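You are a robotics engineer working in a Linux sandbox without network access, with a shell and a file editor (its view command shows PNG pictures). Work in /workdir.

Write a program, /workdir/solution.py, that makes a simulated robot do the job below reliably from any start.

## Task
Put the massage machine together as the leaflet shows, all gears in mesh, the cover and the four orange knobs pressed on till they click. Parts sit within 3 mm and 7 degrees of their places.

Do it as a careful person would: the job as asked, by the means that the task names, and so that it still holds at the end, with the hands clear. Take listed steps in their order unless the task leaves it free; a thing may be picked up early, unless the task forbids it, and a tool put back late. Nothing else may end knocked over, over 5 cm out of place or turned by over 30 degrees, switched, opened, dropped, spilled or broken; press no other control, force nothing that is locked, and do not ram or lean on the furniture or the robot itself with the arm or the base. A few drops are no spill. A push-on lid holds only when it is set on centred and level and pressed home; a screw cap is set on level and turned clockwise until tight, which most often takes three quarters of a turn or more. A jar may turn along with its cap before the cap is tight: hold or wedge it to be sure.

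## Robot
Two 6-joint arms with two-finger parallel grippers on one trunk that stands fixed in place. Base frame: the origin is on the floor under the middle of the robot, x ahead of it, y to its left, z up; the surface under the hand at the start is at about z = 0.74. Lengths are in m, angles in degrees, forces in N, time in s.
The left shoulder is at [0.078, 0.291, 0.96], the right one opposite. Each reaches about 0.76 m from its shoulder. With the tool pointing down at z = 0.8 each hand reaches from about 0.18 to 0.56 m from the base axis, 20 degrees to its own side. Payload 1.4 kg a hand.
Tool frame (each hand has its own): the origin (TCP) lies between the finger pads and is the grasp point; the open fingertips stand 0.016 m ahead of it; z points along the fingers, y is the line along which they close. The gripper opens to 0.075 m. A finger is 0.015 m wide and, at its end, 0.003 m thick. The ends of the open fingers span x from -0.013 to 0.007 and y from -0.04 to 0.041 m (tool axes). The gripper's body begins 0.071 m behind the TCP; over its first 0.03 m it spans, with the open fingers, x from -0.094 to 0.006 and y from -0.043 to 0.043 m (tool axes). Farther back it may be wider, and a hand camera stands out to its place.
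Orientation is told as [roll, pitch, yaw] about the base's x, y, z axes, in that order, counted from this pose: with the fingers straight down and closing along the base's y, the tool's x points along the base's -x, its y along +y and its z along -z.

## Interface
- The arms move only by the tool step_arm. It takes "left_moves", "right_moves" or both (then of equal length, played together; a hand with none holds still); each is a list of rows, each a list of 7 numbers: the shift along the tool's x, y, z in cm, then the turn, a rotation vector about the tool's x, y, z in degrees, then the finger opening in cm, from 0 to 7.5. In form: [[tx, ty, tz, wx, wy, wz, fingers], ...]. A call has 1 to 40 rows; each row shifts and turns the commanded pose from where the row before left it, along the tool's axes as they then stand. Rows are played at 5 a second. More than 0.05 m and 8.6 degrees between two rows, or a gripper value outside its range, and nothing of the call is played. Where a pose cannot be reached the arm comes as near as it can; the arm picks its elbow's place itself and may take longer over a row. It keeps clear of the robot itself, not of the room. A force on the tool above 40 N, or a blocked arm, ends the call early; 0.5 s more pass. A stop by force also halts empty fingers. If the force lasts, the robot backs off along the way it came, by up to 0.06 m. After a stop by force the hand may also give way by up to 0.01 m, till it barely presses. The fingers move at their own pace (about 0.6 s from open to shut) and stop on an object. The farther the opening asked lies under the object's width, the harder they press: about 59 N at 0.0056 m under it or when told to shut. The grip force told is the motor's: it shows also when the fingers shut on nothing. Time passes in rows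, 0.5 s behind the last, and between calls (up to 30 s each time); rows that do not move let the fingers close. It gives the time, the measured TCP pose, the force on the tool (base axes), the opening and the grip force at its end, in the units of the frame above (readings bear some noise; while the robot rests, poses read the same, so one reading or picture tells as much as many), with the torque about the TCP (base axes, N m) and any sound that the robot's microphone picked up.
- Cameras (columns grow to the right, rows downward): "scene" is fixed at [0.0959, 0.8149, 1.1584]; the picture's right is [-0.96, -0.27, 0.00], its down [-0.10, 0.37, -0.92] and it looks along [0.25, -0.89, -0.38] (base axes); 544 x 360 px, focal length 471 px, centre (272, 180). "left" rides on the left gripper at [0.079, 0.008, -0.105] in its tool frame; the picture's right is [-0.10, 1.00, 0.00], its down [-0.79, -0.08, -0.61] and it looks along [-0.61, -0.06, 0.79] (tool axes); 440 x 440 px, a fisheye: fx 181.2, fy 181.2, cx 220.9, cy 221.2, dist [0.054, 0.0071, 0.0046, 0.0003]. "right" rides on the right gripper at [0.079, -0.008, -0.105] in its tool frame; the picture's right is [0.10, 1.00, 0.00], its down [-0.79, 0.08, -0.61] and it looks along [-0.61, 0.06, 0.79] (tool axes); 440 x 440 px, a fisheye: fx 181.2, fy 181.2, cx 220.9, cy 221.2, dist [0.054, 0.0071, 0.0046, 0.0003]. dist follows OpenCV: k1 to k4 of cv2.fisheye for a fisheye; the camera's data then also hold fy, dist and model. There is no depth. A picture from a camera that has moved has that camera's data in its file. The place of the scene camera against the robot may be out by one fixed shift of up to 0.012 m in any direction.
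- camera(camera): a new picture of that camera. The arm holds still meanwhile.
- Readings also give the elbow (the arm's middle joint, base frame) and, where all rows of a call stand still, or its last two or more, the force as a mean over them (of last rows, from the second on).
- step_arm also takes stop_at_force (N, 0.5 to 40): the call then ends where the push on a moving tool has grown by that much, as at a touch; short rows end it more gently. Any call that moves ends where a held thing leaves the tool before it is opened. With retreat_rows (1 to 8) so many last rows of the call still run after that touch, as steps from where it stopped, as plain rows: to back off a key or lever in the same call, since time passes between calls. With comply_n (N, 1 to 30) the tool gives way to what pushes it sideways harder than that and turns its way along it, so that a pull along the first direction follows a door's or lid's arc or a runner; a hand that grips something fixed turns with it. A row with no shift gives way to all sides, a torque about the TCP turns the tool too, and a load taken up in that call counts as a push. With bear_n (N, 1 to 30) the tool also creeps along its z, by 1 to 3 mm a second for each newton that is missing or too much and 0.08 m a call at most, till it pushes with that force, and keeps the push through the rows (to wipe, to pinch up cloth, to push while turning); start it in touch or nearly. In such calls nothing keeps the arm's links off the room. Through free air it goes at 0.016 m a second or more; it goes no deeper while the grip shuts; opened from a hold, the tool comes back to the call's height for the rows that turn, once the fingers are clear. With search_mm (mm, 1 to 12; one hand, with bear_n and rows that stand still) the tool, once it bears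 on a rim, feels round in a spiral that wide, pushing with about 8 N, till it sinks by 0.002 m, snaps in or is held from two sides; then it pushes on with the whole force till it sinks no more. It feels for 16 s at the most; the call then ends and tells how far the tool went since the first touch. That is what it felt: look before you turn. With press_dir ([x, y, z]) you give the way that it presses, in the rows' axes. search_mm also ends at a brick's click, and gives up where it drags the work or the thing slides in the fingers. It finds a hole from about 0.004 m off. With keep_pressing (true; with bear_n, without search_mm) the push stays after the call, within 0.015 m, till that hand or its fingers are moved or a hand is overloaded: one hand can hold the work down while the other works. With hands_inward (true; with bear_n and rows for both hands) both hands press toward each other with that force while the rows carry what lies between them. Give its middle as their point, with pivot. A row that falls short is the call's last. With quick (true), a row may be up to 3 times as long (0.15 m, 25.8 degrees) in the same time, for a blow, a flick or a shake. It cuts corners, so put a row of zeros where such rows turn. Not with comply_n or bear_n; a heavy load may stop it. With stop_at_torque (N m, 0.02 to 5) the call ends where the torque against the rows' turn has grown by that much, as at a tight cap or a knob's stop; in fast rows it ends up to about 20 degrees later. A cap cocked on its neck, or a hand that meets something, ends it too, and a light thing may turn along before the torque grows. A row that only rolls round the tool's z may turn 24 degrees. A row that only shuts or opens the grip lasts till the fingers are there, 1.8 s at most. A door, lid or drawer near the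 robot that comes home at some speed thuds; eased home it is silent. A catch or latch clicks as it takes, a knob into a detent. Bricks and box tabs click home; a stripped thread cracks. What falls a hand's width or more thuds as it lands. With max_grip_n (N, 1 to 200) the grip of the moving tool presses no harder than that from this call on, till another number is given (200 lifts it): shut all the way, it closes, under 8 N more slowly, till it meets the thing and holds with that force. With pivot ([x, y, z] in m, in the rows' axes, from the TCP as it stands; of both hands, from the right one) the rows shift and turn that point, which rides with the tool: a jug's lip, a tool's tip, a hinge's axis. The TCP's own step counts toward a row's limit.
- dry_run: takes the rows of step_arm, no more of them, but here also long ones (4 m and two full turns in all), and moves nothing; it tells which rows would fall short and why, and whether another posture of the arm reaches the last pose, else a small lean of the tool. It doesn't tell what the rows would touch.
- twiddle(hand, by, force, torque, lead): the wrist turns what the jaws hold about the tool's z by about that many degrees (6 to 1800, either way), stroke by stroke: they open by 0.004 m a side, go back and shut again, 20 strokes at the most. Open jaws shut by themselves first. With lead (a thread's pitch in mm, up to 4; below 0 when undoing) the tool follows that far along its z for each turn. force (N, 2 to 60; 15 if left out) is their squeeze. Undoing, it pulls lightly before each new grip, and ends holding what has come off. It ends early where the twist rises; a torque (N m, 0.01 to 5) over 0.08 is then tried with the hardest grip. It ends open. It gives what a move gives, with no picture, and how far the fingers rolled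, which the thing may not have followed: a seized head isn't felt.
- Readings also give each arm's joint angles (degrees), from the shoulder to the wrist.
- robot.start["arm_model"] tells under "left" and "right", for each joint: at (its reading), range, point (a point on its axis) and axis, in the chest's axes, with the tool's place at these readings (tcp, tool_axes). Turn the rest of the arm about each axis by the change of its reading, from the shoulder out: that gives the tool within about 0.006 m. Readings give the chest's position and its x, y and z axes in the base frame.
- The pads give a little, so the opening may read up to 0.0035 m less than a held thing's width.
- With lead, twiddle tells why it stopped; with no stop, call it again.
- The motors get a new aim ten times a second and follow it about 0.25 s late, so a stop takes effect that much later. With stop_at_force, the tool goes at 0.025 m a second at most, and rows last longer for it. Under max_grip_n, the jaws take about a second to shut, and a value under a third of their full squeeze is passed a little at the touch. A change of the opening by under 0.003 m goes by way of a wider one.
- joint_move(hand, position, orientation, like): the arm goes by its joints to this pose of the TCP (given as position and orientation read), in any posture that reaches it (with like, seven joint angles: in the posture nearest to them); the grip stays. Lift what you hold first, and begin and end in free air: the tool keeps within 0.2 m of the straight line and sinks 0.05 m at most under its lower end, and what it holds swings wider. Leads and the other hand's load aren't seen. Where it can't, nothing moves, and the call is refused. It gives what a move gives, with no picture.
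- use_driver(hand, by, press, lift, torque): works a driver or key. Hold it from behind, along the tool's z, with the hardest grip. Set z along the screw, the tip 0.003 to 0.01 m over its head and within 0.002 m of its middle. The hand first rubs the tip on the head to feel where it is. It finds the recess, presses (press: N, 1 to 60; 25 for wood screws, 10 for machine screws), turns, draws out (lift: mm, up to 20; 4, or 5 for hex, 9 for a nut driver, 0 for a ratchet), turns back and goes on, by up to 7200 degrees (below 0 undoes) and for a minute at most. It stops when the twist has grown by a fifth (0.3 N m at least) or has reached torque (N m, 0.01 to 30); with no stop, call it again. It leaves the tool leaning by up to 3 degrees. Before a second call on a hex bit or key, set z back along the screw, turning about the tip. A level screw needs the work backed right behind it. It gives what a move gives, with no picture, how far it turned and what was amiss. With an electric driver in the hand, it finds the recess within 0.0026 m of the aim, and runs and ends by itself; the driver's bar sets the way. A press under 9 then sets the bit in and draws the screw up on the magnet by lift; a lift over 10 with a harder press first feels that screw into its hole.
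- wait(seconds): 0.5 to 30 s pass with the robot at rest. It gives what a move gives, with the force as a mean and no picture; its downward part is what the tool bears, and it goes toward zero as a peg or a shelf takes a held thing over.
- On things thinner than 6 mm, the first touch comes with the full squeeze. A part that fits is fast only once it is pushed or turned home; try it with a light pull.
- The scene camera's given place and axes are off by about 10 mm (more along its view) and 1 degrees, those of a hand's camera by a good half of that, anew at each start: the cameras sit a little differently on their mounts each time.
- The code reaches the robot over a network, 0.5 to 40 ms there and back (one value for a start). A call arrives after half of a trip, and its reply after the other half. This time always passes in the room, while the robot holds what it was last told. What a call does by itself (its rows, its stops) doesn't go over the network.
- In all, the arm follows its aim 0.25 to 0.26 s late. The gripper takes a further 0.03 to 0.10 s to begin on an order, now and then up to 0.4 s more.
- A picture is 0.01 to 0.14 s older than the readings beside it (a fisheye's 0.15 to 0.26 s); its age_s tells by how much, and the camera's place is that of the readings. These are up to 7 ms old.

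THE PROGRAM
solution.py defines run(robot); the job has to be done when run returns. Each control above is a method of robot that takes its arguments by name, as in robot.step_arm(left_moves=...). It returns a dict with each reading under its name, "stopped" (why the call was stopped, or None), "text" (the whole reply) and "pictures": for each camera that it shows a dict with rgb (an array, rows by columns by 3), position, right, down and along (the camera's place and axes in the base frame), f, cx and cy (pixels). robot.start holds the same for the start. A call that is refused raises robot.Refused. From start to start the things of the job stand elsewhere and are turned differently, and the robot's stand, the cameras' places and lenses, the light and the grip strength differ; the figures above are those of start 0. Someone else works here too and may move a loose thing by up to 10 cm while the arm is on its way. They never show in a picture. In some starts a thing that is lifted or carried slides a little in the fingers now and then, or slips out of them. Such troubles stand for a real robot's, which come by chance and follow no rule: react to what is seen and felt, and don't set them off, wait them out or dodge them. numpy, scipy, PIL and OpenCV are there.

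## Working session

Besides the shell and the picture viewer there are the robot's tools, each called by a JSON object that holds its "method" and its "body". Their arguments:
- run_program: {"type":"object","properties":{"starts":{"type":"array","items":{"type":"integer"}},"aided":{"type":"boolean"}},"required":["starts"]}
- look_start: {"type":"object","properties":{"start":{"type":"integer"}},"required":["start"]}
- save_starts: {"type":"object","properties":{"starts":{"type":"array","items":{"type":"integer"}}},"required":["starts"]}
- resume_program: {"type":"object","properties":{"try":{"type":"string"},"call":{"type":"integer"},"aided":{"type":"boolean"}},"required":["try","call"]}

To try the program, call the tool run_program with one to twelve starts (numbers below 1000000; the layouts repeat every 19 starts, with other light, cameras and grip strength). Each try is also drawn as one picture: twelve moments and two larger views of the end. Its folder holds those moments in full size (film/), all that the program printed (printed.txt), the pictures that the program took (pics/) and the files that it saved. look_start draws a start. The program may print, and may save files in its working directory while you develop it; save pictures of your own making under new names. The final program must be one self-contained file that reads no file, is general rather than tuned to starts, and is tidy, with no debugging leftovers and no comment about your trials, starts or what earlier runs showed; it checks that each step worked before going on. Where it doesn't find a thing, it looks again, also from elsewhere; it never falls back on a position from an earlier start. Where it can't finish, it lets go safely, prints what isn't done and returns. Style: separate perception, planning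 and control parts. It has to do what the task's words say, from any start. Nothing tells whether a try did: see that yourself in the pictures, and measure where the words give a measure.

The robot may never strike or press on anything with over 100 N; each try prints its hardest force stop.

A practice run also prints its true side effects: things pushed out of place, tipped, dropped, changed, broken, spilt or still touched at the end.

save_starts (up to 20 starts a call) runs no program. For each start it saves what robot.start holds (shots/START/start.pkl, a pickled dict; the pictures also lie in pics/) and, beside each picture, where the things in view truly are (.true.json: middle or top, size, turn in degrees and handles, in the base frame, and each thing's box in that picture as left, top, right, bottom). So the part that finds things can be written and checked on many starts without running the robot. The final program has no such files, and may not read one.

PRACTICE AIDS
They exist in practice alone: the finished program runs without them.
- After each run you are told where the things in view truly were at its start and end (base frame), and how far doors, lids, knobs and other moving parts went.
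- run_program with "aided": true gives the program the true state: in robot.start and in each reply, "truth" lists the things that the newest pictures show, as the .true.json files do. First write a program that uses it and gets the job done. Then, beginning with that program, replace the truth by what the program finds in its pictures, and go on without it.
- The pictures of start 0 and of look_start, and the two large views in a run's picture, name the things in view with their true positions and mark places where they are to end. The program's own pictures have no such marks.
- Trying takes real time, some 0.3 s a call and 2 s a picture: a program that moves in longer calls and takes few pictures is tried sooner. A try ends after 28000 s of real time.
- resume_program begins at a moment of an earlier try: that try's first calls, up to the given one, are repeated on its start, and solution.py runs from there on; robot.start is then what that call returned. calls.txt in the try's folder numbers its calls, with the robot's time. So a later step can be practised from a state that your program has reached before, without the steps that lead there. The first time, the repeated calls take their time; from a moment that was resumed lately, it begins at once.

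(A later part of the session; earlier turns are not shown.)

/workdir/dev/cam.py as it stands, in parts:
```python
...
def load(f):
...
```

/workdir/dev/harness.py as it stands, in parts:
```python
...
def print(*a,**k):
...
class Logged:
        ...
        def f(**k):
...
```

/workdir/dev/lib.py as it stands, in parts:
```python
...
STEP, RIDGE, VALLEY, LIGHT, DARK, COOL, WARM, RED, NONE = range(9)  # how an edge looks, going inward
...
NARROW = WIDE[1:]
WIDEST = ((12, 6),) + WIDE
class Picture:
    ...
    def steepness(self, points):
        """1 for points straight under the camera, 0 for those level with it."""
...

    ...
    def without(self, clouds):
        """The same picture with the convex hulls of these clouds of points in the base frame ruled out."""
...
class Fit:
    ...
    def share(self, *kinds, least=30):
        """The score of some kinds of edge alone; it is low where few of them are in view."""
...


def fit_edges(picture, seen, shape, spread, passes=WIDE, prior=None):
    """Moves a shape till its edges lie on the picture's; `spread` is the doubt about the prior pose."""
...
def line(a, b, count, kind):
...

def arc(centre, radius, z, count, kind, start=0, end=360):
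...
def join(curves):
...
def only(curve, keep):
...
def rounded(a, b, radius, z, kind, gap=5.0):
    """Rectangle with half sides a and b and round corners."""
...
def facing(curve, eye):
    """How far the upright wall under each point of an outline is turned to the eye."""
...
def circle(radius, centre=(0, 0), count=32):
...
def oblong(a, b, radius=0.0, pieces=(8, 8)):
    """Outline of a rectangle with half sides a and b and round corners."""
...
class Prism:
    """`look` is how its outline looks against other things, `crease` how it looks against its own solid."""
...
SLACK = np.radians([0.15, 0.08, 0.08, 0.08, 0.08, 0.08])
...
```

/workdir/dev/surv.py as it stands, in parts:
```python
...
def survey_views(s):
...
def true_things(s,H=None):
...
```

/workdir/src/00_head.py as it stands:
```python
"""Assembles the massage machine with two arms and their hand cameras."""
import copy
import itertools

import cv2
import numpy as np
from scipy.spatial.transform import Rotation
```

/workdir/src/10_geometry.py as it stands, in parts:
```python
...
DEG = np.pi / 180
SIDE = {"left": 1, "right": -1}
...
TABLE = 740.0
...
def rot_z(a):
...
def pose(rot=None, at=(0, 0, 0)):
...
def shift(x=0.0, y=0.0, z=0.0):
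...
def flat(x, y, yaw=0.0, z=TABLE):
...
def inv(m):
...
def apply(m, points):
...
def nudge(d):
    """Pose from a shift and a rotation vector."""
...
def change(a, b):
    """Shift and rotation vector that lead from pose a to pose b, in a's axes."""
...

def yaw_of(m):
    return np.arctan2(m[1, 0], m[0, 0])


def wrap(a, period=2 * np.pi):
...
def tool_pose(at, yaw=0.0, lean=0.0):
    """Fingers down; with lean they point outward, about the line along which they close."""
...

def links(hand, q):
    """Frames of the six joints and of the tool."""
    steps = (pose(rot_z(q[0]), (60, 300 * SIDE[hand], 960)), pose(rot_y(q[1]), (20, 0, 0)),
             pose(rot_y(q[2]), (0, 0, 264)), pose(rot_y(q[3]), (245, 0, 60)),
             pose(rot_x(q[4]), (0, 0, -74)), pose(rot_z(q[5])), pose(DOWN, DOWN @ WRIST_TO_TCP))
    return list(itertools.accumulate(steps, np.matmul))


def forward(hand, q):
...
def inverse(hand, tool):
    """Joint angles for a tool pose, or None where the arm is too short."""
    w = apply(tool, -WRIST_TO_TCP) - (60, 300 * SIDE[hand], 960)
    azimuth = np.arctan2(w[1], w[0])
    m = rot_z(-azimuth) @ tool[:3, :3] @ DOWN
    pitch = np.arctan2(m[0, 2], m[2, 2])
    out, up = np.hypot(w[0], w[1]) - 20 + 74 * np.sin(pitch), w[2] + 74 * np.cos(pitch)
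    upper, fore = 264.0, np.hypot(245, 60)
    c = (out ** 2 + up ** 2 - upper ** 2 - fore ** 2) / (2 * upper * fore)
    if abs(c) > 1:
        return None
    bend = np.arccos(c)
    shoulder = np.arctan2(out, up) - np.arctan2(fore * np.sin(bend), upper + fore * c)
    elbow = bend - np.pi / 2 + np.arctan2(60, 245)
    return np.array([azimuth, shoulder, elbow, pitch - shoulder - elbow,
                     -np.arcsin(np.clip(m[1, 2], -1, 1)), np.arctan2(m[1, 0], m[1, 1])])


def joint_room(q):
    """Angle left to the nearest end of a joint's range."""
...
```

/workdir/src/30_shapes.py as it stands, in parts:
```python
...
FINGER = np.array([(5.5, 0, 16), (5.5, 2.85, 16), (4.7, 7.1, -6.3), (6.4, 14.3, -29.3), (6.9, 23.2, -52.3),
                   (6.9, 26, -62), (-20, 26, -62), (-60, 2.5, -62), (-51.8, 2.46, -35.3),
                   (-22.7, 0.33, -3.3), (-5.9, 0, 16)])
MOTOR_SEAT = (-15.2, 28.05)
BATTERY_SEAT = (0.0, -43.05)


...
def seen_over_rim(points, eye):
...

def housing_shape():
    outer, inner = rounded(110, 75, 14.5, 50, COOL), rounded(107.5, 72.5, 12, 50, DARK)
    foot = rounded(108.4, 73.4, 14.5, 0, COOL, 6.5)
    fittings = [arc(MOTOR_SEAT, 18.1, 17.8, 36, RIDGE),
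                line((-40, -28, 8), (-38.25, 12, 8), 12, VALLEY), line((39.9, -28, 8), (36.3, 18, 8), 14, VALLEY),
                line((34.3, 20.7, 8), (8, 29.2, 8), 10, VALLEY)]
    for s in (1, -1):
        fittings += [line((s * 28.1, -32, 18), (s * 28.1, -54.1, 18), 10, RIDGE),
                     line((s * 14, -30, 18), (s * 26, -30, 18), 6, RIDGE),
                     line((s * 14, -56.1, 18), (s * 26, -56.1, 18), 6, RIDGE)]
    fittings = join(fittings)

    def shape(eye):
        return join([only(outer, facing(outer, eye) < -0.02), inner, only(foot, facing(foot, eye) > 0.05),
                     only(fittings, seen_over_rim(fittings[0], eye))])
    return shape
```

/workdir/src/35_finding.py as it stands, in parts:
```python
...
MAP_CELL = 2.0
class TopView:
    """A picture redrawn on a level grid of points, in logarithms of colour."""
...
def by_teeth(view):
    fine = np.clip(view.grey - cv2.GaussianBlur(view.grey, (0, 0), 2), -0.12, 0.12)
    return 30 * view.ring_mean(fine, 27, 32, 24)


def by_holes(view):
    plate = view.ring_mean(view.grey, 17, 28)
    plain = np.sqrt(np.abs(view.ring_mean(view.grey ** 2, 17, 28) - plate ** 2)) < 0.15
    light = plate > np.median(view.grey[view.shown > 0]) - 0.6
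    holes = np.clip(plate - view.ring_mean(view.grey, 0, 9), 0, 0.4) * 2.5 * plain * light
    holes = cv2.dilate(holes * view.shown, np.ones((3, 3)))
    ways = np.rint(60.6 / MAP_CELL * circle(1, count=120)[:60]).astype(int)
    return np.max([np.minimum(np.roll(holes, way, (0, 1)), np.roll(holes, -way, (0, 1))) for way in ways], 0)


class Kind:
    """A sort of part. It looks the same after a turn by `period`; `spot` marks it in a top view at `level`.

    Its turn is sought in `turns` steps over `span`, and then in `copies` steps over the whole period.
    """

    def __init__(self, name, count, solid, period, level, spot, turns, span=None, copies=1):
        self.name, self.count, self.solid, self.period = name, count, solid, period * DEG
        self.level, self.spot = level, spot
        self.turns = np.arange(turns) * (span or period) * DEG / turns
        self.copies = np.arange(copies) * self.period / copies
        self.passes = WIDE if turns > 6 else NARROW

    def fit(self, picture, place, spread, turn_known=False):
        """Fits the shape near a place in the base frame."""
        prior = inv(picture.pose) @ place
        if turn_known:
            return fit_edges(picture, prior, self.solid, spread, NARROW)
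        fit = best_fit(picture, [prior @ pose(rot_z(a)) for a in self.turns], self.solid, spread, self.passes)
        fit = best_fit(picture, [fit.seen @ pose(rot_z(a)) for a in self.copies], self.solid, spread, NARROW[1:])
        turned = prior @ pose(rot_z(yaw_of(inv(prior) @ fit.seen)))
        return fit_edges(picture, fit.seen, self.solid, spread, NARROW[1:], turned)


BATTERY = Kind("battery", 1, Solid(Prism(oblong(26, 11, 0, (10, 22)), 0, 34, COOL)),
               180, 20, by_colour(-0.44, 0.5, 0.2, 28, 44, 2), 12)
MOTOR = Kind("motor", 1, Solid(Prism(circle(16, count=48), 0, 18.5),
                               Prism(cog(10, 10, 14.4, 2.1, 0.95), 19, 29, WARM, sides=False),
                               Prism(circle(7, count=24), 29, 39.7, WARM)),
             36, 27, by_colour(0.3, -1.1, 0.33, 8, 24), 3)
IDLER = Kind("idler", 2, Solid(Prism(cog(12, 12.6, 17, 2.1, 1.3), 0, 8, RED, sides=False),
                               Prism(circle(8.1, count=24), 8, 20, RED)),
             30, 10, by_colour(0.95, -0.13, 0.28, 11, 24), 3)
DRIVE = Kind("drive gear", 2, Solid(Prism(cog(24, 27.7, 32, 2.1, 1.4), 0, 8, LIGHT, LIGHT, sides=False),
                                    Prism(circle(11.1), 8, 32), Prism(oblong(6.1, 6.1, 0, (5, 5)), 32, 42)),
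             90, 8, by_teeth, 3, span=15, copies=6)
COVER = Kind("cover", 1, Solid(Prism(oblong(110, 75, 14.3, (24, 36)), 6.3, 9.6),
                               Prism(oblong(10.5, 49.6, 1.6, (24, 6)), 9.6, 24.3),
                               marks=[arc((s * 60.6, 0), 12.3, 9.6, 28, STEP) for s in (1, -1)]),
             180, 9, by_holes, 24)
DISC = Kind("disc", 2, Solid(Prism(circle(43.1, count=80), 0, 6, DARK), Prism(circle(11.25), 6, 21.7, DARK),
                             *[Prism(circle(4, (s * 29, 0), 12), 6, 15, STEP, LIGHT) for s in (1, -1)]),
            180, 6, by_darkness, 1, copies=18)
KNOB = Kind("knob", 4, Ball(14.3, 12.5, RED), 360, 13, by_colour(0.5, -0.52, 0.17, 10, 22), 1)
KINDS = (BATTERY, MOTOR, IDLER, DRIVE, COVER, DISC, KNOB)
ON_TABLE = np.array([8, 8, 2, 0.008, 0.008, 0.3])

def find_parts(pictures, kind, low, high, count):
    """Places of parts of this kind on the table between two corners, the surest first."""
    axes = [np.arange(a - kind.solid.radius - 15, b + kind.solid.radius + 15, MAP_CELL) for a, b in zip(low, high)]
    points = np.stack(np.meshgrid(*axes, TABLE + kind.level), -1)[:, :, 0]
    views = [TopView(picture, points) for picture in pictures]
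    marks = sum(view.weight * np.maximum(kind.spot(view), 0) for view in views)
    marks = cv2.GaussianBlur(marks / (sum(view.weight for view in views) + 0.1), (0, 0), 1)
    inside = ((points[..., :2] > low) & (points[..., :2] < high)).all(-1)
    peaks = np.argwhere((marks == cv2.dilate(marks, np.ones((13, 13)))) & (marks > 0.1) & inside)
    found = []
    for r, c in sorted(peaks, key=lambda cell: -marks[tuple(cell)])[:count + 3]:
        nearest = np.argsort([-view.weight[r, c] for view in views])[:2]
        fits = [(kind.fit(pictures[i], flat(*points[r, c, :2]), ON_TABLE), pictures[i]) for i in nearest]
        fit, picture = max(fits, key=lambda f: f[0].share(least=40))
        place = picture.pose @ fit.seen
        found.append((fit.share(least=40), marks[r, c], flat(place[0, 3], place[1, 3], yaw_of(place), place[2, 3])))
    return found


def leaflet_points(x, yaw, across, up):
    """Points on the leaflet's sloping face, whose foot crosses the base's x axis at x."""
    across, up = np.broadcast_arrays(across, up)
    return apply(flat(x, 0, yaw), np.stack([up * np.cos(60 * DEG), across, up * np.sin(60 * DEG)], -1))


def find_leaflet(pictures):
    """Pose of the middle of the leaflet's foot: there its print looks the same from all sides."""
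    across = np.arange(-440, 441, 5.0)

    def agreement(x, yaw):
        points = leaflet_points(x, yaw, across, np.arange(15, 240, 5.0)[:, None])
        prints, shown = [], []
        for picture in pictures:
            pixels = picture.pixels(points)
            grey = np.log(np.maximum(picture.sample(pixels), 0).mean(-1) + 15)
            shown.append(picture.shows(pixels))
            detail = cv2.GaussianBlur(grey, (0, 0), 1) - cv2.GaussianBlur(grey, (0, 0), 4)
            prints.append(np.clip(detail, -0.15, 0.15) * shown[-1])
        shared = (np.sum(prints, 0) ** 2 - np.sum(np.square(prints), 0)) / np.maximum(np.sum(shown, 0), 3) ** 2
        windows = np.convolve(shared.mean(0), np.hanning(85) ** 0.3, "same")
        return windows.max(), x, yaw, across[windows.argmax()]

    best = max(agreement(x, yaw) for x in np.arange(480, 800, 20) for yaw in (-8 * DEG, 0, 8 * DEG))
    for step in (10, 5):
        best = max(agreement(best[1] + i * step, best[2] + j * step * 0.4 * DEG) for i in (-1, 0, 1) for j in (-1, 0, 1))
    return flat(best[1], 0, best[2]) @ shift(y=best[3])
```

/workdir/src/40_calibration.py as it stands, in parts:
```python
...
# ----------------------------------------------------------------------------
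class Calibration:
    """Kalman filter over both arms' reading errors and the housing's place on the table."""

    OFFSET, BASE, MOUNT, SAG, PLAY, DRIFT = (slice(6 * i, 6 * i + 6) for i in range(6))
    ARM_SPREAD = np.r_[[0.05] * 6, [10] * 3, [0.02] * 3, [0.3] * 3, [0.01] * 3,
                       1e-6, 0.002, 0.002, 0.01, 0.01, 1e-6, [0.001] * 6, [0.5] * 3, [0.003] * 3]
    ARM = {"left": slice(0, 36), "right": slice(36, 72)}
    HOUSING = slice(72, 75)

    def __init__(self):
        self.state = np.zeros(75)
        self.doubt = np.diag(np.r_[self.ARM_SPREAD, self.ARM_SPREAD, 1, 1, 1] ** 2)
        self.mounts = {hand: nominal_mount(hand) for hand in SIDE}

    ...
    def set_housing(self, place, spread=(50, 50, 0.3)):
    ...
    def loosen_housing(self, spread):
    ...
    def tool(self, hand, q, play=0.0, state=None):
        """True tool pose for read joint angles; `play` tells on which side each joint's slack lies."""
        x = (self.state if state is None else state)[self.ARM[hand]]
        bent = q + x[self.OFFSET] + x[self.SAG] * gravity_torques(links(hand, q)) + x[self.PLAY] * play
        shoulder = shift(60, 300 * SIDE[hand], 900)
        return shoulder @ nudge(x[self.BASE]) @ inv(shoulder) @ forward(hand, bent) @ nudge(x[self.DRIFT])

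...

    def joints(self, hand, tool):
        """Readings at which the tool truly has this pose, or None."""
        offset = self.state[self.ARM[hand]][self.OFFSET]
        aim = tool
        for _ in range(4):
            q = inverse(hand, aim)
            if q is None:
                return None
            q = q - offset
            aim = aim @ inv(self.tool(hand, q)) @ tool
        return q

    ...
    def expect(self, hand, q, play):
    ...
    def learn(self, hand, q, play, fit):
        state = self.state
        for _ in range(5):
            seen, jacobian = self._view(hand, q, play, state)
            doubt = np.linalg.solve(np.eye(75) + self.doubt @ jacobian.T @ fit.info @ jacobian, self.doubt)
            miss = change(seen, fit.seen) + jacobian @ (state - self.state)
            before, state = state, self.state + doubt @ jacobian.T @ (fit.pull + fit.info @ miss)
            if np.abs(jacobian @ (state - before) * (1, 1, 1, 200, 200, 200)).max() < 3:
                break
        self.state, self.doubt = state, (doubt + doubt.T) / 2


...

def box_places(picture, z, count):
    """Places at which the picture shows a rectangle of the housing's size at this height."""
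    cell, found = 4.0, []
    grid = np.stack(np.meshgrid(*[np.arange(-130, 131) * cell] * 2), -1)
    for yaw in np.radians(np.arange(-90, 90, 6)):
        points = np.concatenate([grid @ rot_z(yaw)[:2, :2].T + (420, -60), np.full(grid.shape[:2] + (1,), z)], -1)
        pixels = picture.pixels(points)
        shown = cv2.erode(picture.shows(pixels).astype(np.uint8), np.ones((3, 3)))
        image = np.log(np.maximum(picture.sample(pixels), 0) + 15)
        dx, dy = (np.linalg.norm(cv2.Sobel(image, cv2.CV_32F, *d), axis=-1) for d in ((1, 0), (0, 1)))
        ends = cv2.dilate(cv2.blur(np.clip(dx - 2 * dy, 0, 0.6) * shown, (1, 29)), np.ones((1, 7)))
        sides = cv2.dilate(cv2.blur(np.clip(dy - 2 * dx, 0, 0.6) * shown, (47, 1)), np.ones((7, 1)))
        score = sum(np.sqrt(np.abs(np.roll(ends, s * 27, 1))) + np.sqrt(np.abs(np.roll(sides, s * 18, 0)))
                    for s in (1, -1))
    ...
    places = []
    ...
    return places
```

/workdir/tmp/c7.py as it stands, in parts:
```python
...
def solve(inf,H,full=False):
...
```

```bash
cd /workdir
python - <<'E'
import re
# ---- shapes
s=open('src/30_shapes.py').read()
s=s.replace("MOTOR_SEAT = (-15.2, 28.05)\nBATTERY_SEAT = (0.0, -43.05)\n","MOTOR_RING = (-15.1, 27.8)\nPOSTS = (-60.15, -15.05, 15.05, 60.15)\n")
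a=s.index('def housing_shape')
s=s[:a]+'''def housing_shape():
    outer, inner = rounded(109.2, 74.45, 14.4, 50, COOL), rounded(106.7, 71.95, 11.9, 50, DARK)
    foot = rounded(107.6, 72.85, 14.4, 0.4, COOL, 6.5)
    fittings = [arc(MOTOR_RING, 17.95, 18.05, 36, RIDGE), line((-39.7, -27.8, 8.3), (-37.95, 11.9, 8.3), 12, VALLEY),
                line((39.6, -27.8, 8.3), (36, 17.9, 8.3), 14, VALLEY), line((34, 20.5, 8.3), (7.9, 29, 8.3), 10, VALLEY)]
    for s in (1, -1):
        fittings += [line((s * 27.9, -31.8, 18.2), (s * 27.9, -53.7, 18.2), 10, RIDGE),
                     line((s * 14, -29.8, 18.2), (s * 26, -29.8, 18.2), 6, RIDGE),
                     line((s * 14, -55.7, 18.2), (s * 26, -55.7, 18.2), 6, RIDGE)]
    fittings = join(fittings)

    def shape(eye):
        return join([only(outer, facing(outer, eye) < -0.02), inner, only(foot, facing(foot, eye) > 0.05),
                     only(fittings, seen_over_rim(fittings[0], eye))])
    return shape


def moved_shape(shape, place):
    def moved(eye):
        points, tangents, kinds = shape(apply(inv(place), eye))
        return apply(place, points), tangents @ place[:3, :3].T, kinds
    return moved
'''
open('src/30_shapes.py','w').write(s)
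# ---- calibration
s=open('src/40_calibration.py').read()
a=s.index('    ARM_SPREAD =');b=s.index('    ARM = {')
s=s[:a]+'''    ARM_MEAN = np.r_[np.radians([0, 0.6, -0.4, 0, 0, 0]), 0, 0, -2.6, 0, -1.05 * DEG, 0, 0.55, [0] * 5,
                     np.radians([0, 0.042, 0.05, 0.475, 2.2, 0]), -SLACK, [0] * 6]
    ARM_SPREAD = np.r_[np.radians([1, 0.5, 0.5, 2.7, 2.3, 2.7]), 12, 4, 2, np.radians([0.35, 0.3, 0.2]),
                       0.3, 0.3, 0.5, [0.3 * DEG] * 3, np.radians([1e-4, 0.015, 0.05, 0.15, 0.3, 1e-4]),
                       [0.03 * DEG] * 6, [0.7] * 3, [0.09 * DEG] * 3]
'''+s[b:]
s=s.replace("class Calibration:","SLACK = np.radians([0.145, 0.055, 0.03, 0.047, 0.056, 0.05])  # half the play in each joint's gear\n\n\nclass Calibration:")
s=s.replace("self.state = np.zeros(75)","self.state = np.r_[self.ARM_MEAN, self.ARM_MEAN, 400, 0, 0]")
s=s.replace("        return shoulder @ nudge(x[self.BASE]) @ inv(shoulder) @ forward(hand, bent) @ nudge(x[self.DRIFT])","        flange = shoulder @ nudge(x[self.BASE]) @ inv(shoulder) @ forward(hand, bent)\n        return flange @ nudge(x[self.DRIFT] - (0, 0, 2.9, 0, 0, 0))")
s=s.replace("    def joints(self, hand, tool):","    def joints(self, hand, tool, rounds=4):").replace("        for _ in range(4):\n            q = inverse","        for _ in range(rounds):\n            q = inverse")
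s=s.replace('''        state = self.state
        for _ in range(5):''','''        state = self.state
        for _ in range(5):''')
a=s.index('def box_places');box=s[a:];s=s[:a].rstrip()+'\n'
open('src/40_calibration.py','w').write(s)
# ---- finding
s=open('src/35_finding.py').read()
a=s.index('def by_holes');b=s.index('class Kind');s=s[:a]+s[b:]
s=s.replace("180, 9, by_holes, 24)","180, 9, None, 1)")
s=s.replace("def leaflet_points",box.rstrip()+"\n\n\ndef leaflet_points")
s=s.replace('''        windows = np.convolve(shared.mean(0), np.hanning(85) ** 0.3, "same")''','''        windows = np.convolve(np.sqrt(np.maximum(shared.mean(0), 0)), np.ones(81), "same")''')
s=s.replace("x=60.6","x=60.15").replace("s * 60.6","s * 60.15")
a=s.index('def find_parts');b=s.index('def box_places')
s=s[:a]+'''def upright(place):
    return flat(place[0, 3], place[1, 3], yaw_of(place), place[2, 3])


def find_parts(pictures, kind, low, high, count):
    """Places of parts of this kind on the table between two corners, the surest first."""
    if kind is COVER:
        for picture in pictures[::-1]:
            for guess in box_places(picture, TABLE + kind.level, 4):
                fit = fit_edges(picture, inv(picture.pose) @ flat(*guess), kind.solid, ON_TABLE, WIDEST)
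                if fit.share(least=200) > 0.6:
                    return [upright(picture.pose @ fit.seen)]
        return []
    axes = [np.arange(a - kind.solid.radius - 15, b + kind.solid.radius + 15, MAP_CELL) for a, b in zip(low, high)]
    points = np.stack(np.meshgrid(*axes, TABLE + kind.level), -1)[:, :, 0]
    views = [TopView(picture, points) for picture in pictures]
    marks = sum(view.weight * np.maximum(kind.spot(view), 0) for view in views)
    marks = cv2.GaussianBlur(marks / (sum(view.weight for view in views) + 0.1), (0, 0), 1)
    inside = ((points[..., :2] > low) & (points[..., :2] < high)).all(-1)
    peaks = np.argwhere((marks == cv2.dilate(marks, np.ones((13, 13)))) & (marks > 0.1) & inside)
    found = []
    for r, c in sorted(peaks, key=lambda cell: -marks[tuple(cell)])[:count + 3]:
        nearest = np.argsort([-view.weight[r, c] for view in views])[:2]
        fits = [(kind.fit(pictures[i], flat(*points[r, c, :2]), ON_TABLE), pictures[i]) for i in nearest]
        fit, picture = max(fits, key=lambda f: f[0].share(least=40))
        sureness = fit.share(least=40) * np.sqrt(marks[r, c] / kind.strength)
        if sureness > 0.3 and fit.share(least=40) > 0.35:
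            found.append((sureness, upright(picture.pose @ fit.seen)))
    return [place for _, place in sorted(found, key=lambda f: -f[0])[:count]]


'''+s[b:]
s=s.replace("self.level, self.spot = level, spot","self.level, self.spot = level, spot").replace(" * np.sqrt(marks[r, c] / kind.strength)"," * np.sqrt(marks[r, c])").replace("return 30 * view.ring_mean","return 65 * view.ring_mean")
s=s.replace("(marks > 0.1)","(marks > 0.2)")
open('src/35_finding.py','w').write(s)
s=open('src/10_geometry.py').read()
s=s.replace('''def yaw_of(m):''','''def doubt_at(frame, spread):
    """Covariance of a pose whose doubt is given along and about the axes of a frame fixed to it."""
    r, carry = frame[:3, :3], np.zeros((6, 6))
    carry[:3, :3] = carry[3:, 3:] = r
    carry[:3, 3:] = np.cross(frame[:3, 3], r.T).T
    return carry @ np.diag(np.square(spread)) @ carry.T


def tilt_of(m):
    return np.arccos(np.clip(m[2, 2], -1, 1))


def yaw_of(m):''')
s=s.replace('''def links(hand, q):''','''def shoulder_of(hand):
    return np.array([60.0, 300 * SIDE[hand], 960])


def links(hand, q):''').replace("(60, 300 * SIDE[hand], 960)),","shoulder_of(hand)),").replace("- (60, 300 * SIDE[hand], 960)","- shoulder_of(hand)")
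open('src/10_geometry.py','w').write(s)
E
cat > src/45_scene.py <<'E'
# ----------------------------------------------------------------------------
# Perception: what is known of the scene, and what a picture adds to it
# ----------------------------------------------------------------------------
HOUSING_SHAPE = housing_shape()
HOUSING_BOX = Prism(oblong(110, 75, 14.5, (2, 2)), 0, 50)
TABLE_LOW, TABLE_HIGH = np.array([140, -560]), np.array([790, 560])


class Part:
    """`place` is in the base frame while the part is loose, the tool's while held, the housing's once mounted."""

    def __init__(self, kind, place):
        self.kind, self.place = kind, place

    def hulls(self, frame=np.eye(4)):
        return [apply(frame @ self.place, hull) for hull in self.kind.solid.hulls()]


class Scene:
    def __init__(self):
        self.calibration = Calibration()
        self.machine_found = False
        self.leaflet = None
        self.loose, self.mounted = [], []

    @property
    def housing(self):
        return self.calibration.housing

    @property
    def cover(self):
        return next((part for part in self.mounted if part.kind is COVER), None)

    def machine_shape(self):
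        return moved_shape(COVER.solid, self.cover.place) if self.cover else HOUSING_SHAPE

    def mounted_hulls(self, but=None):
        """Hulls of the mounted parts that can hide the machine's own edges."""
        outside = (DRIVE, DISC, KNOB) if self.cover else KINDS
        hulls = [hull for part in self.mounted if part.kind in outside and part is not but
                 for hull in part.hulls(self.housing)]
        return [hull for hull in hulls if not self.cover or hull[:, 2].max() > TABLE + 55]

    def track_machine(self, picture, arm):
        """Fits the machine near where it is expected, and learns from it where the hand truly is."""
        seen, doubt = self.calibration.expect(arm.hand, arm.q, arm.play)
        if not self.machine_found or picture.steepness(self.housing[:3, 3]) < 0.45:
            return False
        fit = fit_edges(picture.without(self.mounted_hulls()), seen, self.machine_shape(), 4 * doubt, WIDEST)
        if fit.share(least=130) < 0.55:
            return False
        miss = change(seen, fit.seen)
        if miss @ np.linalg.solve(doubt + np.linalg.pinv(fit.info), miss) > 30:
            self.calibration.loosen_housing((5, 5, 0.03))
        self.calibration.learn(arm.hand, arm.q, arm.play, fit)
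        return True

    def search_machine(self, picture, arm):
        """Seeks the machine all over the picture."""
        guesses = [flat(x, y, yaw + turn) for x, y, yaw in box_places(picture, TABLE + 51, 10) for turn in (0, np.pi)]
        if self.mounted:
            guesses = [g for g in guesses if np.cos(yaw_of(g) - yaw_of(self.housing)) > 0]
        spread = (30, 30, 3, 0.01, 0.01, 0.1) if self.mounted else (30, 30, 30, 0.1, 0.1, 0.1)
        fits = [fit_edges(picture, inv(picture.pose) @ g, self.machine_shape(), spread, WIDEST) for g in guesses]
        fits = [f for f in fits if f.share(least=200) > 0.5 and (self.mounted or f.share(RIDGE, VALLEY) > 0.35)]
        if not fits:
            return False
        fit = max(fits, key=lambda f: f.share(least=200) + f.share(RIDGE, VALLEY))
        self.calibration.set_housing(picture.pose @ fit.seen)
        self.calibration.learn(arm.hand, arm.q, arm.play, fit)
        self.machine_found = True
        return True

    def table_only(self, picture):
        """The picture without the machine and the leaflet."""
        box = apply(self.housing, np.vstack([HOUSING_BOX.at(0), HOUSING_BOX.at(54)]))
        face = leaflet_points(self.leaflet, np.linspace(-215, 215, 12), np.linspace(3, 310, 8)[:, None])
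        return picture.without([box, face.reshape(-1, 3)] + self.mounted_hulls())

    def missing(self, kind):
        return kind.count - sum(part.kind is kind for part in self.mounted + self.loose)

    def take_stock(self, pictures, kinds):
        """Finds the loose parts of these kinds anew."""
        pictures = [self.table_only(picture) for picture in pictures]
        for kind in kinds:
            self.loose = [part for part in self.loose if part.kind is not kind]
            if self.missing(kind):
                places = find_parts(pictures, kind, TABLE_LOW, TABLE_HIGH, self.missing(kind))
                self.loose += [Part(kind, place) for place in places]

    def see_loose(self, picture, part, turn_known):
        """Fits a loose part where it is expected. Returns whether it is there."""
        prior = flat(*part.place[:2, 3], yaw_of(part.place))
        spread = (4, 4, 1.2, 0.006, 0.006, 0.05) if turn_known else ON_TABLE
        fit = part.kind.fit(self.table_only(picture), prior, spread, turn_known)
        if fit.share(least=40) > 0.45:
            part.place = upright(picture.pose @ fit.seen)
        return fit.share(least=40) > 0.45

    def seek_loose(self, picture, part):
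        """Seeks a part that is no longer in its place round about it."""
        at = part.place[:2, 3]
        others = [other.place[:2, 3] for other in self.loose if other is not part]
        for place in find_parts([self.table_only(picture)], part.kind, at - 130, at + 130, part.kind.count):
            if all(np.linalg.norm(place[:2, 3] - other) > 25 for other in others):
                part.place = place
                return True
        return False

    def see_mounted(self, picture, part, spread, turn_known=True):
        """Fits a part in the machine. Gives the fit's score and the part's place in the housing."""
        above = [hull for other in self.mounted[self.mounted.index(part) + 1:] if other.kind in (DISC, KNOB)
                 for hull in other.hulls(self.housing)]
        fit = part.kind.fit(picture.without(above), self.housing @ part.place, spread, turn_known)
        return fit.share(least=30), inv(self.housing) @ picture.pose @ fit.seen

    def see_held(self, picture, arm):
        """Follows a part that slides in the fingers. Returns whether it is still to be seen there."""
        part, mount = arm.load, self.calibration.mount(arm.hand)
        doubt = doubt_at(inv(part.place), (1, 0.4, 1.5, 0.004, 0.02, 0.01))
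        fit = fit_edges(picture, inv(mount) @ part.place, part.kind.solid, doubt, NARROW)
        if fit.share(least=25) > 0.4:
            part.place = mount @ fit.seen
        return fit.share(least=25) > 0.4
E
python - <<'E'
s=open('/workdir/src/35_finding.py').read()
a=s.index('def leaflet_points');b=s.index('def find_leaflet')
s=s[:a]+'''def leaflet_points(foot, across, up):
    """Points on the leaflet's sloping face."""
    across, up = np.broadcast_arrays(across, up)
    return apply(foot, np.stack([up * np.cos(60 * DEG), across, up * np.sin(60 * DEG)], -1))


'''+s[b:].replace("leaflet_points(x, yaw, across,","leaflet_points(flat(x, 0, yaw), across,")
open('/workdir/src/35_finding.py','w').write(s)
E
cat > src/50_planning.py <<'E'
# ----------------------------------------------------------------------------
# Planning: where each part belongs, how to hold it and which way to go
# ----------------------------------------------------------------------------
class Handling:
    """How a kind of part is held and put in.

    `width` lies between the fingers, `tip` is the fingertips' height over the part's foot, `yaws` are the
    hand's turns against the part, and `depth` is how far over its seat the part first meets the machine.
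    """

    def __init__(self, width, tip, depth, yaws=range(0, 360, 15)):
        self.width, self.tip, self.depth, self.yaws = width, tip, depth, np.radians(yaws)
        self.wide, self.ajar = width + 20, width + 7


HANDLING = {BATTERY: Handling(22, 17, 12, (0, 180)), MOTOR: Handling(14, 31, 12), IDLER: Handling(16, 10, 12),
            DRIVE: Handling(22, 13, 12), COVER: Handling(21, 12, 10, (90, 270)),
            DISC: Handling(22.5, 8.5, 10, [a + b for a in (0, 180) for b in range(-45, 46, 15)]),
            KNOB: Handling(28.6, 5.5, 10)}
TEETH = {MOTOR: 10, IDLER: 12, DRIVE: 24}
LEANS = np.radians([0, 10, 20, 30, 40, 50, -12])


class Seat:
    """A part's place in the housing as the leaflet shows it; `mate` is the seat that it meshes with or sits on."""

    def __init__(self, kind, x, y, z, yaw=0.0, mate=None):
        self.kind, self.drawn, self.mate = kind, flat(x, y, yaw * DEG, z), mate
        self.part = None

    def goal(self):
        """The place, adapted to how the mate truly sits."""
        if self.mate is None or self.mate.part is None:
            return self.drawn
        mate, yaw = self.mate.part.place, yaw_of(self.drawn)
        if self.kind is KNOB:
            return mate @ inv(self.mate.drawn) @ self.drawn
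        if self.kind is DISC:
            return self.drawn @ pose(rot_z(wrap(yaw_of(mate) - yaw, DRIVE.period)))
        own, other = TEETH[self.kind], TEETH[self.mate.kind]
        way = np.arctan2(*(self.drawn - self.mate.drawn)[1::-1, 3])
        meshed = way + np.pi + (np.pi - other * (yaw_of(mate) - way)) / own
        return self.drawn @ pose(rot_z(wrap(meshed - yaw, 2 * np.pi / own)))

    def goals(self):
        """The goal in all turns that look alike."""
        step = 15 * DEG if self.kind is KNOB else self.kind.period
        return [self.goal() @ pose(rot_z(k * step)) for k in range(round(2 * np.pi / step))]


def leaflet_steps():
    """The seats in the leaflet's order; those of one step may be filled in any order."""
    motor = Seat(MOTOR, *MOTOR_RING, 6.3, 18)
    idler = Seat(IDLER, POSTS[1], 0, 27.2, 15, motor)
    idlers = [idler, Seat(IDLER, POSTS[2], 0, 27.2, 0, idler)]
    drives = [Seat(DRIVE, POSTS[0], 0, 27.2, 0, idlers[0]), Seat(DRIVE, POSTS[3], 0, 27.2, 7.5, idlers[1])]
    discs = [Seat(DISC, POSTS[0], 0, 59.2, 0, drives[0]), Seat(DISC, POSTS[3], 0, 59.2, 97.5, drives[1])]
    knobs = [Seat(KNOB, *apply(disc.drawn, (x, 0, 6)), mate=disc) for disc in discs for x in (-29, 29)]
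    return [[Seat(BATTERY, 0, -42.75, 6.3)], [motor], idlers[:1], idlers[1:], drives, [Seat(COVER, 0, 0, 43.7)],
            discs, knobs]


def hand_points(opening):
    """Points on the gripper, its camera and the wrist, in the tool's axes."""
    edges = np.linspace(FINGER, np.roll(FINGER, -1, 0), 8, endpoint=False).reshape(-1, 3)
    thick = np.interp(edges[:, 2], (-62, -52, -29, -6, 16), (26, 23, 14.3, 7.1, 2.9))
    finger = np.vstack([edges * (1, 0, 1), np.c_[edges[:, 0], thick * np.clip(1 + edges[:, 0] / 80, 0, 1), edges[:, 2]]])
    points = [(finger + (0, opening / 2, 0)) * (1, s, 1) for s in (1, -1)]
    points += [Prism(oblong(50, 45, 0, (6, 6)) - (44, 0), 0, 0).at(z) for z in (-66, -100)]
    points += [Prism(circle(45, (-44, 0), 12), 0, 0).at(z) for z in (-135, -170, -210)]
    points += [Prism(circle(22, (87, 0), 8), 0, 0).at(z) for z in (-96, -132)]
    return np.vstack(points + [np.linspace((0, 0, -115), (70, 0, -105), 6)])


class Relief:
    """Heights of all that a hand must keep clear of, grown by several margins."""

    CELL, CORNER = 2.0, np.array([40, -720])
    MARGINS, COSTS = (2, 4, 8, 16), (np.inf, 3, 1, 0.3)

    def __init__(self, scene, but=None):
        heights = np.zeros((720, 450), np.float32)
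        inner = oblong(106, 71, 11, (2, 2))[::-1]
        wall = np.vstack([HOUSING_BOX.outline, HOUSING_BOX.outline[:1], inner, inner[:1]])
        tops = [Prism(wall, 0, 0).at(50)] + [Prism(circle(6, (x, 0), 8), 0, 0).at(39) for x in POSTS]
        tops = [apply(scene.housing, top) for top in tops]
        for parts, frame in ((scene.loose, np.eye(4)), (scene.mounted, scene.housing)):
            tops += [apply(frame @ part.place, prism.at(prism.high))
                     for part in parts if part is not but for prism in part.kind.solid.prisms]
        for up in np.arange(0, 310, 5):
            strip = leaflet_points(scene.leaflet, np.array([-240, 240]), up + 5) - scene.leaflet[:3, 0] * 6
            tops.append(np.vstack([strip, strip[::-1] + scene.leaflet[:3, 0] * 60]))
        for top in sorted(tops, key=lambda top: top[0, 2]):
            corners = np.rint((top[:, :2] - self.CORNER) / self.CELL * 16).astype(np.int32)
            cv2.fillPoly(heights, [corners], float(top[0, 2] - TABLE), shift=4)
        heights[:, :int((120 - self.CORNER[0]) / self.CELL)] = 400
        self.grown = []
        for margin in self.MARGINS:
            size = 2 * int(margin / self.CELL) + 1
            grown = cv2.dilate(heights, cv2.getStructuringElement(cv2.MORPH_ELLIPSE, (size, size)))
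            self.grown.append(grown + np.where(grown > 0, margin / 2, 1))

    def crowding(self, points):
        cells = np.clip(np.rint((points[:, :2] - self.CORNER) / self.CELL).astype(int), 0, (449, 719))
        return next((cost for cost, grown in zip(self.COSTS, self.grown)
                     if (points[:, 2] - TABLE < grown[cells[:, 1], cells[:, 0]]).any()), 0)


class Plan:
    """A hand's way of taking a part, and where the part then goes: to a seat, or to a stop on the table."""

    def __init__(self, cost, part, hand, yaw, lean):
        self.cost, self.part, self.hand, self.yaw, self.lean = cost, part, hand, yaw, lean
        self.seat = self.stop = None

    def grasp(self):
        return self.part.place @ grip_on(self.part.kind, self.yaw, self.lean)


def grip_on(kind, yaw, lean):
    """The tool's pose in the axes of the part that it holds."""
    return tool_pose((0, 0, HANDLING[kind].tip + 5.5 * abs(np.sin(lean))), yaw, lean) @ shift(z=-16)


class Planner:
    def __init__(self, scene):
        self.scene, self.calibration = scene, scene.calibration

    def room(self, hand, tool):
        return joint_room(self.calibration.joints(hand, tool, 3))

    def pose_cost(self, hand, tool, points, relief, rise=35):
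        """How awkward it is to come down to this pose."""
        cost = relief.crowding(apply(tool, points))
        if cost == np.inf:
            return cost
        room = self.room(hand, tool)
        if room > 3 * DEG:
            room = min(room, self.room(hand, shift(z=rise) @ tool))
        return cost + max(0, 3 - room / (7 * DEG)) if room > 3 * DEG else np.inf

    def plans(self, part, goals, lean_cost, hands=tuple(SIDE)):
        """All ways of carrying a part to one of these goals in the base frame, the best first."""
        kind, relief = part.kind, Relief(self.scene, part)
        wide, ajar = hand_points(HANDLING[kind].wide), hand_points(HANDLING[kind].ajar)
        plans = []
        for hand, lean in itertools.product(hands, LEANS):
            @functools.cache
            def put_cost(step):
                place = flat(*goals[0][:2, 3], 0, goals[0][2, 3])
                return self.pose_cost(hand, place @ grip_on(kind, step * 10 * DEG, lean), ajar, relief)

            for yaw in HANDLING[kind].yaws:
                cost = self.pose_cost(hand, part.place @ grip_on(kind, yaw, lean), wide, relief)
                if cost < np.inf:
                    cost += min(put_cost(round(wrap(yaw_of(goal) + yaw) / (10 * DEG))) for goal in goals)
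                    plans.append(Plan(cost + lean_cost * lean ** 2 + (lean < 0), part, hand, yaw, lean))
        return sorted((plan for plan in plans if plan.cost < np.inf), key=lambda plan: plan.cost)

    def to_seat(self, part, seat):
        plans = self.plans(part, [self.scene.housing @ goal for goal in seat.goals()], 10)
        for plan in plans:
            plan.seat = seat
        return plans

    def free_spots(self, part):
        """Places on the table, amid those where parts have stood, with room round them."""
        relief = Relief(self.scene, part)
        hull = cv2.convexHull(np.float32(self.scene.footing))
        ring = np.vstack([circle(r, count=40) for r in np.linspace(0, part.kind.solid.radius + 14, 6)])
        spots = []
        for x, y in itertools.product(range(200, 620, 15), range(-300, 400, 15)):
            inside = cv2.pointPolygonTest(hull, (x, y), True) > -5
            if inside and relief.crowding(np.c_[ring + (x, y), np.full(len(ring), TABLE + 2)]) <= 1:
                spots.append(np.array([x, y]))
        return spots

    def via_table(self, part, seat):
        """Ways of first setting the part down where a hand can take it better."""
        options, tried = [], []
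        first = min(SIDE, key=lambda hand: np.linalg.norm((part.place[:3, 3] - shoulder_of(hand))[:2]))
        second = min(SIDE, key=lambda hand: np.linalg.norm((self.scene.housing @ seat.drawn)[:2, 3] - shoulder_of(hand)[:2]))

        def stretch(spot):
            return max(abs(np.linalg.norm(spot - shoulder_of(hand)[:2]) - 420) for hand in (first, second))

        for spot in sorted(self.free_spots(part), key=stretch):
            if len(tried) < 6 and all(np.linalg.norm(spot - other) > 45 for other in tried):
                tried.append(spot)
                before = part.place
                part.place = flat(*spot, yaw_of(self.scene.housing @ seat.drawn))
                stop, onward = part.place, self.to_seat(part, seat)
                part.place = before
                turns = np.arange(0, 2 * np.pi - 1e-6, min(part.kind.period, 30 * DEG) if part.kind in (KNOB, IDLER, MOTOR) else part.kind.period)
                stops = [stop @ pose(rot_z(turn)) for turn in turns]
                for plan in self.plans(part, stops, 1.5)[:5] if onward else []:
                    plan.cost, plan.seat, plan.stop = plan.cost + onward[0].cost + 2, seat, stops
                    options.append(plan)
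        return options

    def ranked(self, part, seat):
        plans = self.to_seat(part, seat)
        if not plans or plans[0].cost > 4:
            plans += self.via_table(part, seat)
        return sorted(plans, key=lambda plan: plan.cost)

    def best_turn(self, arm, goals):
        """Of goals in the base frame that look alike, the index of the one best reached with the part as it is held."""
        relief, points = Relief(self.scene), hand_points(HANDLING[arm.load.kind].ajar)
        costs = []
        for goal in goals:
            tool = goal @ inv(arm.load.place)
            cost = self.pose_cost(arm.hand, tool, points, relief)
            costs.append(cost + (0.3 * self.calibration.joints(arm.hand, tool)[5] ** 2 if cost < np.inf else 0))
        return int(np.argmin(costs)) if min(costs) < np.inf else None

    def within_reach(self, hand, tool, radius=700):
        """The pose, drawn toward the shoulder as far as is needed."""
        away = (tool[:3, 3] - shoulder_of(hand)) * (1, 1, 0)
        distance = np.linalg.norm(away)
        for new in np.arange(min(distance, radius), 100, -5):
            drawn = pose(at=away * (new / distance - 1)) @ tool
            if self.room(hand, drawn) > 3 * DEG:
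                return drawn
        return tool

    def route(self, arm, target):
        """Poses to pass on the way to a target: up, across and down."""
        points = hand_points(max(arm.opening, arm.asked_opening))
        if arm.load:
            points = np.vstack([points] + arm.load.hulls())
        relief, start, best = Relief(self.scene), arm.tool, (np.inf, None)
        for height, radius in itertools.product((45, 75, 105, 140, 190), (700, 440, 360)):
            ends = [shift(z=max(0, TABLE + height - apply(tool, points)[:, 2].min())) @ tool for tool in (start, target)]
            way = [self.within_reach(arm.hand, end, r) for end, r in zip(np.repeat(ends, 2, 0), (700, radius, radius, 700))]
            stations = [self.calibration.joints(arm.hand, tool) for tool in way]
            if min(joint_room(q) for q in stations) < 0:
                continue
            passed = np.vstack([np.linspace(a, b, 3 + int(np.abs(b - a).max() / (2.5 * DEG)))
                                for a, b in zip(stations, stations[1:])])
            crowding = relief.crowding(np.vstack([apply(self.calibration.tool(arm.hand, q), points) for q in passed]))
            if best[1] is None or crowding < best[0]:
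                best = (crowding, way)
            if crowding == 0:
                break
        return (best[1] or []) + [target]
E
sed -i 's/^import itertools/import functools\nimport itertools/' src/00_head.py
python - <<'E'
s=open('/workdir/src/45_scene.py').read()
s=s.replace("        self.loose, self.mounted = [], []\n","        self.loose, self.mounted = [], []\n        self.footing = []  # spots known to be on the table\n")
s=s.replace("                self.loose += [Part(kind, place) for place in places]\n","                self.loose += [Part(kind, place) for place in places]\n                self.footing += [place[:2, 3] for place in places]\n")
open('/workdir/src/45_scene.py','w').write(s)
E
./build.sh; cat > tmp/p2.py <<'E'
import sys;sys.path.insert(0,'dev')
from surv import *
import time
K=dict(battery=BATTERY,motor=MOTOR,idler=IDLER,drive=DRIVE,cover=COVER,disc=DISC,knob=KNOB)
for s in map(int,sys.argv[1:]):
    t0=time.time();c,ps=survey_views(s);T=true_things(s);sc=Scene();H=[m for k,m in T if k=='housing'][0];sc.calibration.set_housing(H)
    sc.leaflet=H@inv(c.housing)@find_leaflet(ps);sc.loose=[Part(K[k],m) for k,m in T if k in K];sc.footing=[p.place[:2,3] for p in sc.loose];pl=Planner(sc);o=[]
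    for step in leaflet_steps():
        todo=list(step)
        while todo:
            seat=todo.pop(0);parts=[p for p in sc.loose if p.kind is seat.kind]
            if not parts: continue
            P=sorted([q for p in parts for q in pl.to_seat(p,seat)[:1]],key=lambda q:q.cost);part=P[0].part if P else parts[0]
            R=pl.ranked(part,seat)
            o.append(seat.kind.name[:3]+(f"{R[0].hand[0].upper()}{R[0].lean/DEG:.0f}:{R[0].cost:.1f}{'*' if R[0].stop else ''}" if R else ' NONE'))
            sc.loose.remove(part);part.place=seat.goal();seat.part=part;sc.mounted.append(part)
    print(s,*o,round(time.time()-t0))
E
export OMP_NUM_THREADS=1 OPENBLAS_NUM_THREADS=1; python tmp/p2.py 0 1 2 3 4 5 6 7 8 9 > tmp/o1 2>&1 & python tmp/p2.py 10 11 12 13 14 15 16 17 18 > tmp/o2 2>&1; wait; cat tmp/o1 tmp/o2
```

```text
0 batR0:3.0 motR10:0.3 idlL0:1.0 idl NONE driL0:0.3 driL20:2.2 covR10:0.3 disL0:1.0 disL0:1.0 knoL0:0.3 knoL0:0.3 knoL0:0.6 knoR0:0.4 9
1 batR30:5.7 motL10:0.3 idlL20:2.2 idlR30:3.7 driL20:1.5 driR30:3.7 covR20:1.2 disL0:1.0 disL20:2.2 knoL0:0.3 knoL10:0.6 knoR10:0.9 knoL20:5.9 7
2 batR0:4.4 motL30:3.6 idlL20:2.2 idlR30:3.7 driL20:2.2 driR40:3.7* covR10:0.3 disL10:1.4 disL30:3.7 knoL10:0.6 knoR10:1.2 knoR10:0.6 knoR20:1.8 8
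3 batR20:4.2 motL0:0.0 idlL0:1.0 idlR20:2.2 driL0:0.3 driR0:0.3 covR0:0.0 disL0:1.0 disL0:1.0 knoL0:0.3 knoL0:0.6 knoL0:0.6 knoL0:0.6 7
4 bat NONE motR20:1.5 idlL0:1.0 idlR20:2.2 driL0:1.0 driL30:3.7 covR10:0.3 disL0:1.0 disL10:1.3 knoL0:0.3 knoL0:0.3 knoL10:0.6 knoL10:1.3 7
5 batR0:3.6 motL0:0.2 idlL0:1.0 idlR0:1.0 driL0:1.0 driR0:1.0 covR0:0.0 disL0:1.0 disL0:1.0 knoL0:0.3 knoL0:0.3 knoL0:0.6 knoR0:0.6 7
6 bat NONE motL30:3.0 idlL10:2.0 idlR20:2.2 driL30:3.0 driR30:3.7 covR10:0.3 disL0:1.1 disL20:2.8 knoL0:0.3 knoL10:0.7 knoR0:1.8 knoR30:3.0 5
7 batR30:6.5 motL40:2.7* idlR20:2.7 idlL0:3.0* driL40:5.2* driR50:5.4* covR0:0.0 disR0:1.0 disR20:2.2 knoR0:0.3 knoR0:0.3 knoR10:0.6 knoR0:0.5 14
8 batR-12:2.4 motR0:0.2 idlL0:1.0 idlR0:1.0 driL0:0.3 driR0:1.0 covR0:0.0 disL0:1.0 disR0:1.0 knoL0:0.3 knoR0:0.5 knoR0:1.3 knoR0:1.3 7
9 batR40:6.0* motR20:1.5 idlR20:2.2 idlR40:7.6* driL40:4.2* driR40:6.3* covR10:0.3 disL30:3.7 disL50:4.8* knoR20:1.7 knoR20:1.5 knoR10:0.6 knoL20:3.2* 15
10 batR10:3.3 motL30:3.0 idlL0:1.3 idlR0:1.0 driL20:1.5 driR30:3.7 covR10:0.3 disL0:1.0 disL20:2.2 knoL0:0.3 knoL10:0.6 knoR0:1.3 knoL20:1.5 7
11 bat NONE motR30:3.3 idlL20:2.2 idlR20:2.9 driL30:3.7 driR30:4.6 covR10:0.3 disL10:1.3 disR20:2.2 knoL0:0.4 knoR10:0.8 knoR0:1.3 knoR30:3.0 7
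12 batR20:2.2 motL30:3.0 idlR0:1.0 idlL20:2.2 driL0:0.3 driR40:3.3* covR0:0.0 disL0:1.0 disL10:1.3 knoL0:0.3 knoL0:0.3 knoL10:0.6 knoR0:0.3 9
13 batR-12:2.4 motL0:0.0 idlR0:1.0 idlR20:2.2 driL10:0.6 driR0:1.0 covR0:0.0 disL0:1.0 disL0:1.3 knoL0:0.3 knoL0:0.3 knoL0:0.3 knoR0:0.8 7
14 batR30:5.7* motL10:0.3 idlL30:3.7 idlR30:3.7 driL20:1.5 driL30:3.7 covR20:1.2 disL0:1.0 disL0:1.0 knoL0:0.3 knoL0:0.3 knoR10:0.6 knoR10:0.9 7
15 batR20:4.2 motR30:3.0 idlL20:2.2 idlR30:3.9 driR20:2.2 driL30:3.7 covR10:0.3 disL10:2.0 disL30:3.7 knoL10:0.8 knoR10:0.8 knoR10:0.9 knoR20:1.8 6
16 batR0:3.0 motL10:0.3 idlL0:1.0 idlR20:3.1 driR20:2.8 driR50:4.1* covR10:0.3 disL0:1.0 disL0:1.3 knoL0:0.3 knoL0:0.6 knoL10:0.9 knoR10:0.9 8
17 bat NONE motL40:3.3* idlL30:3.7 idlR30:3.7 driR30:3.0 driL40:5.9* covR10:0.3 disR10:1.3 disL0:3.0* knoR10:0.8 knoR10:0.6 knoR10:0.6 knoR30:3.0 10
18 batR0:3.0 motL20:1.2 idlL0:1.0 idlR0:1.0 driR0:0.3 driL0:0.3 covR0:0.0 disR10:1.3 disL0:1.0 knoR0:0.5 knoR0:0.6 knoL0:0.3 knoL0:1.3 7
```

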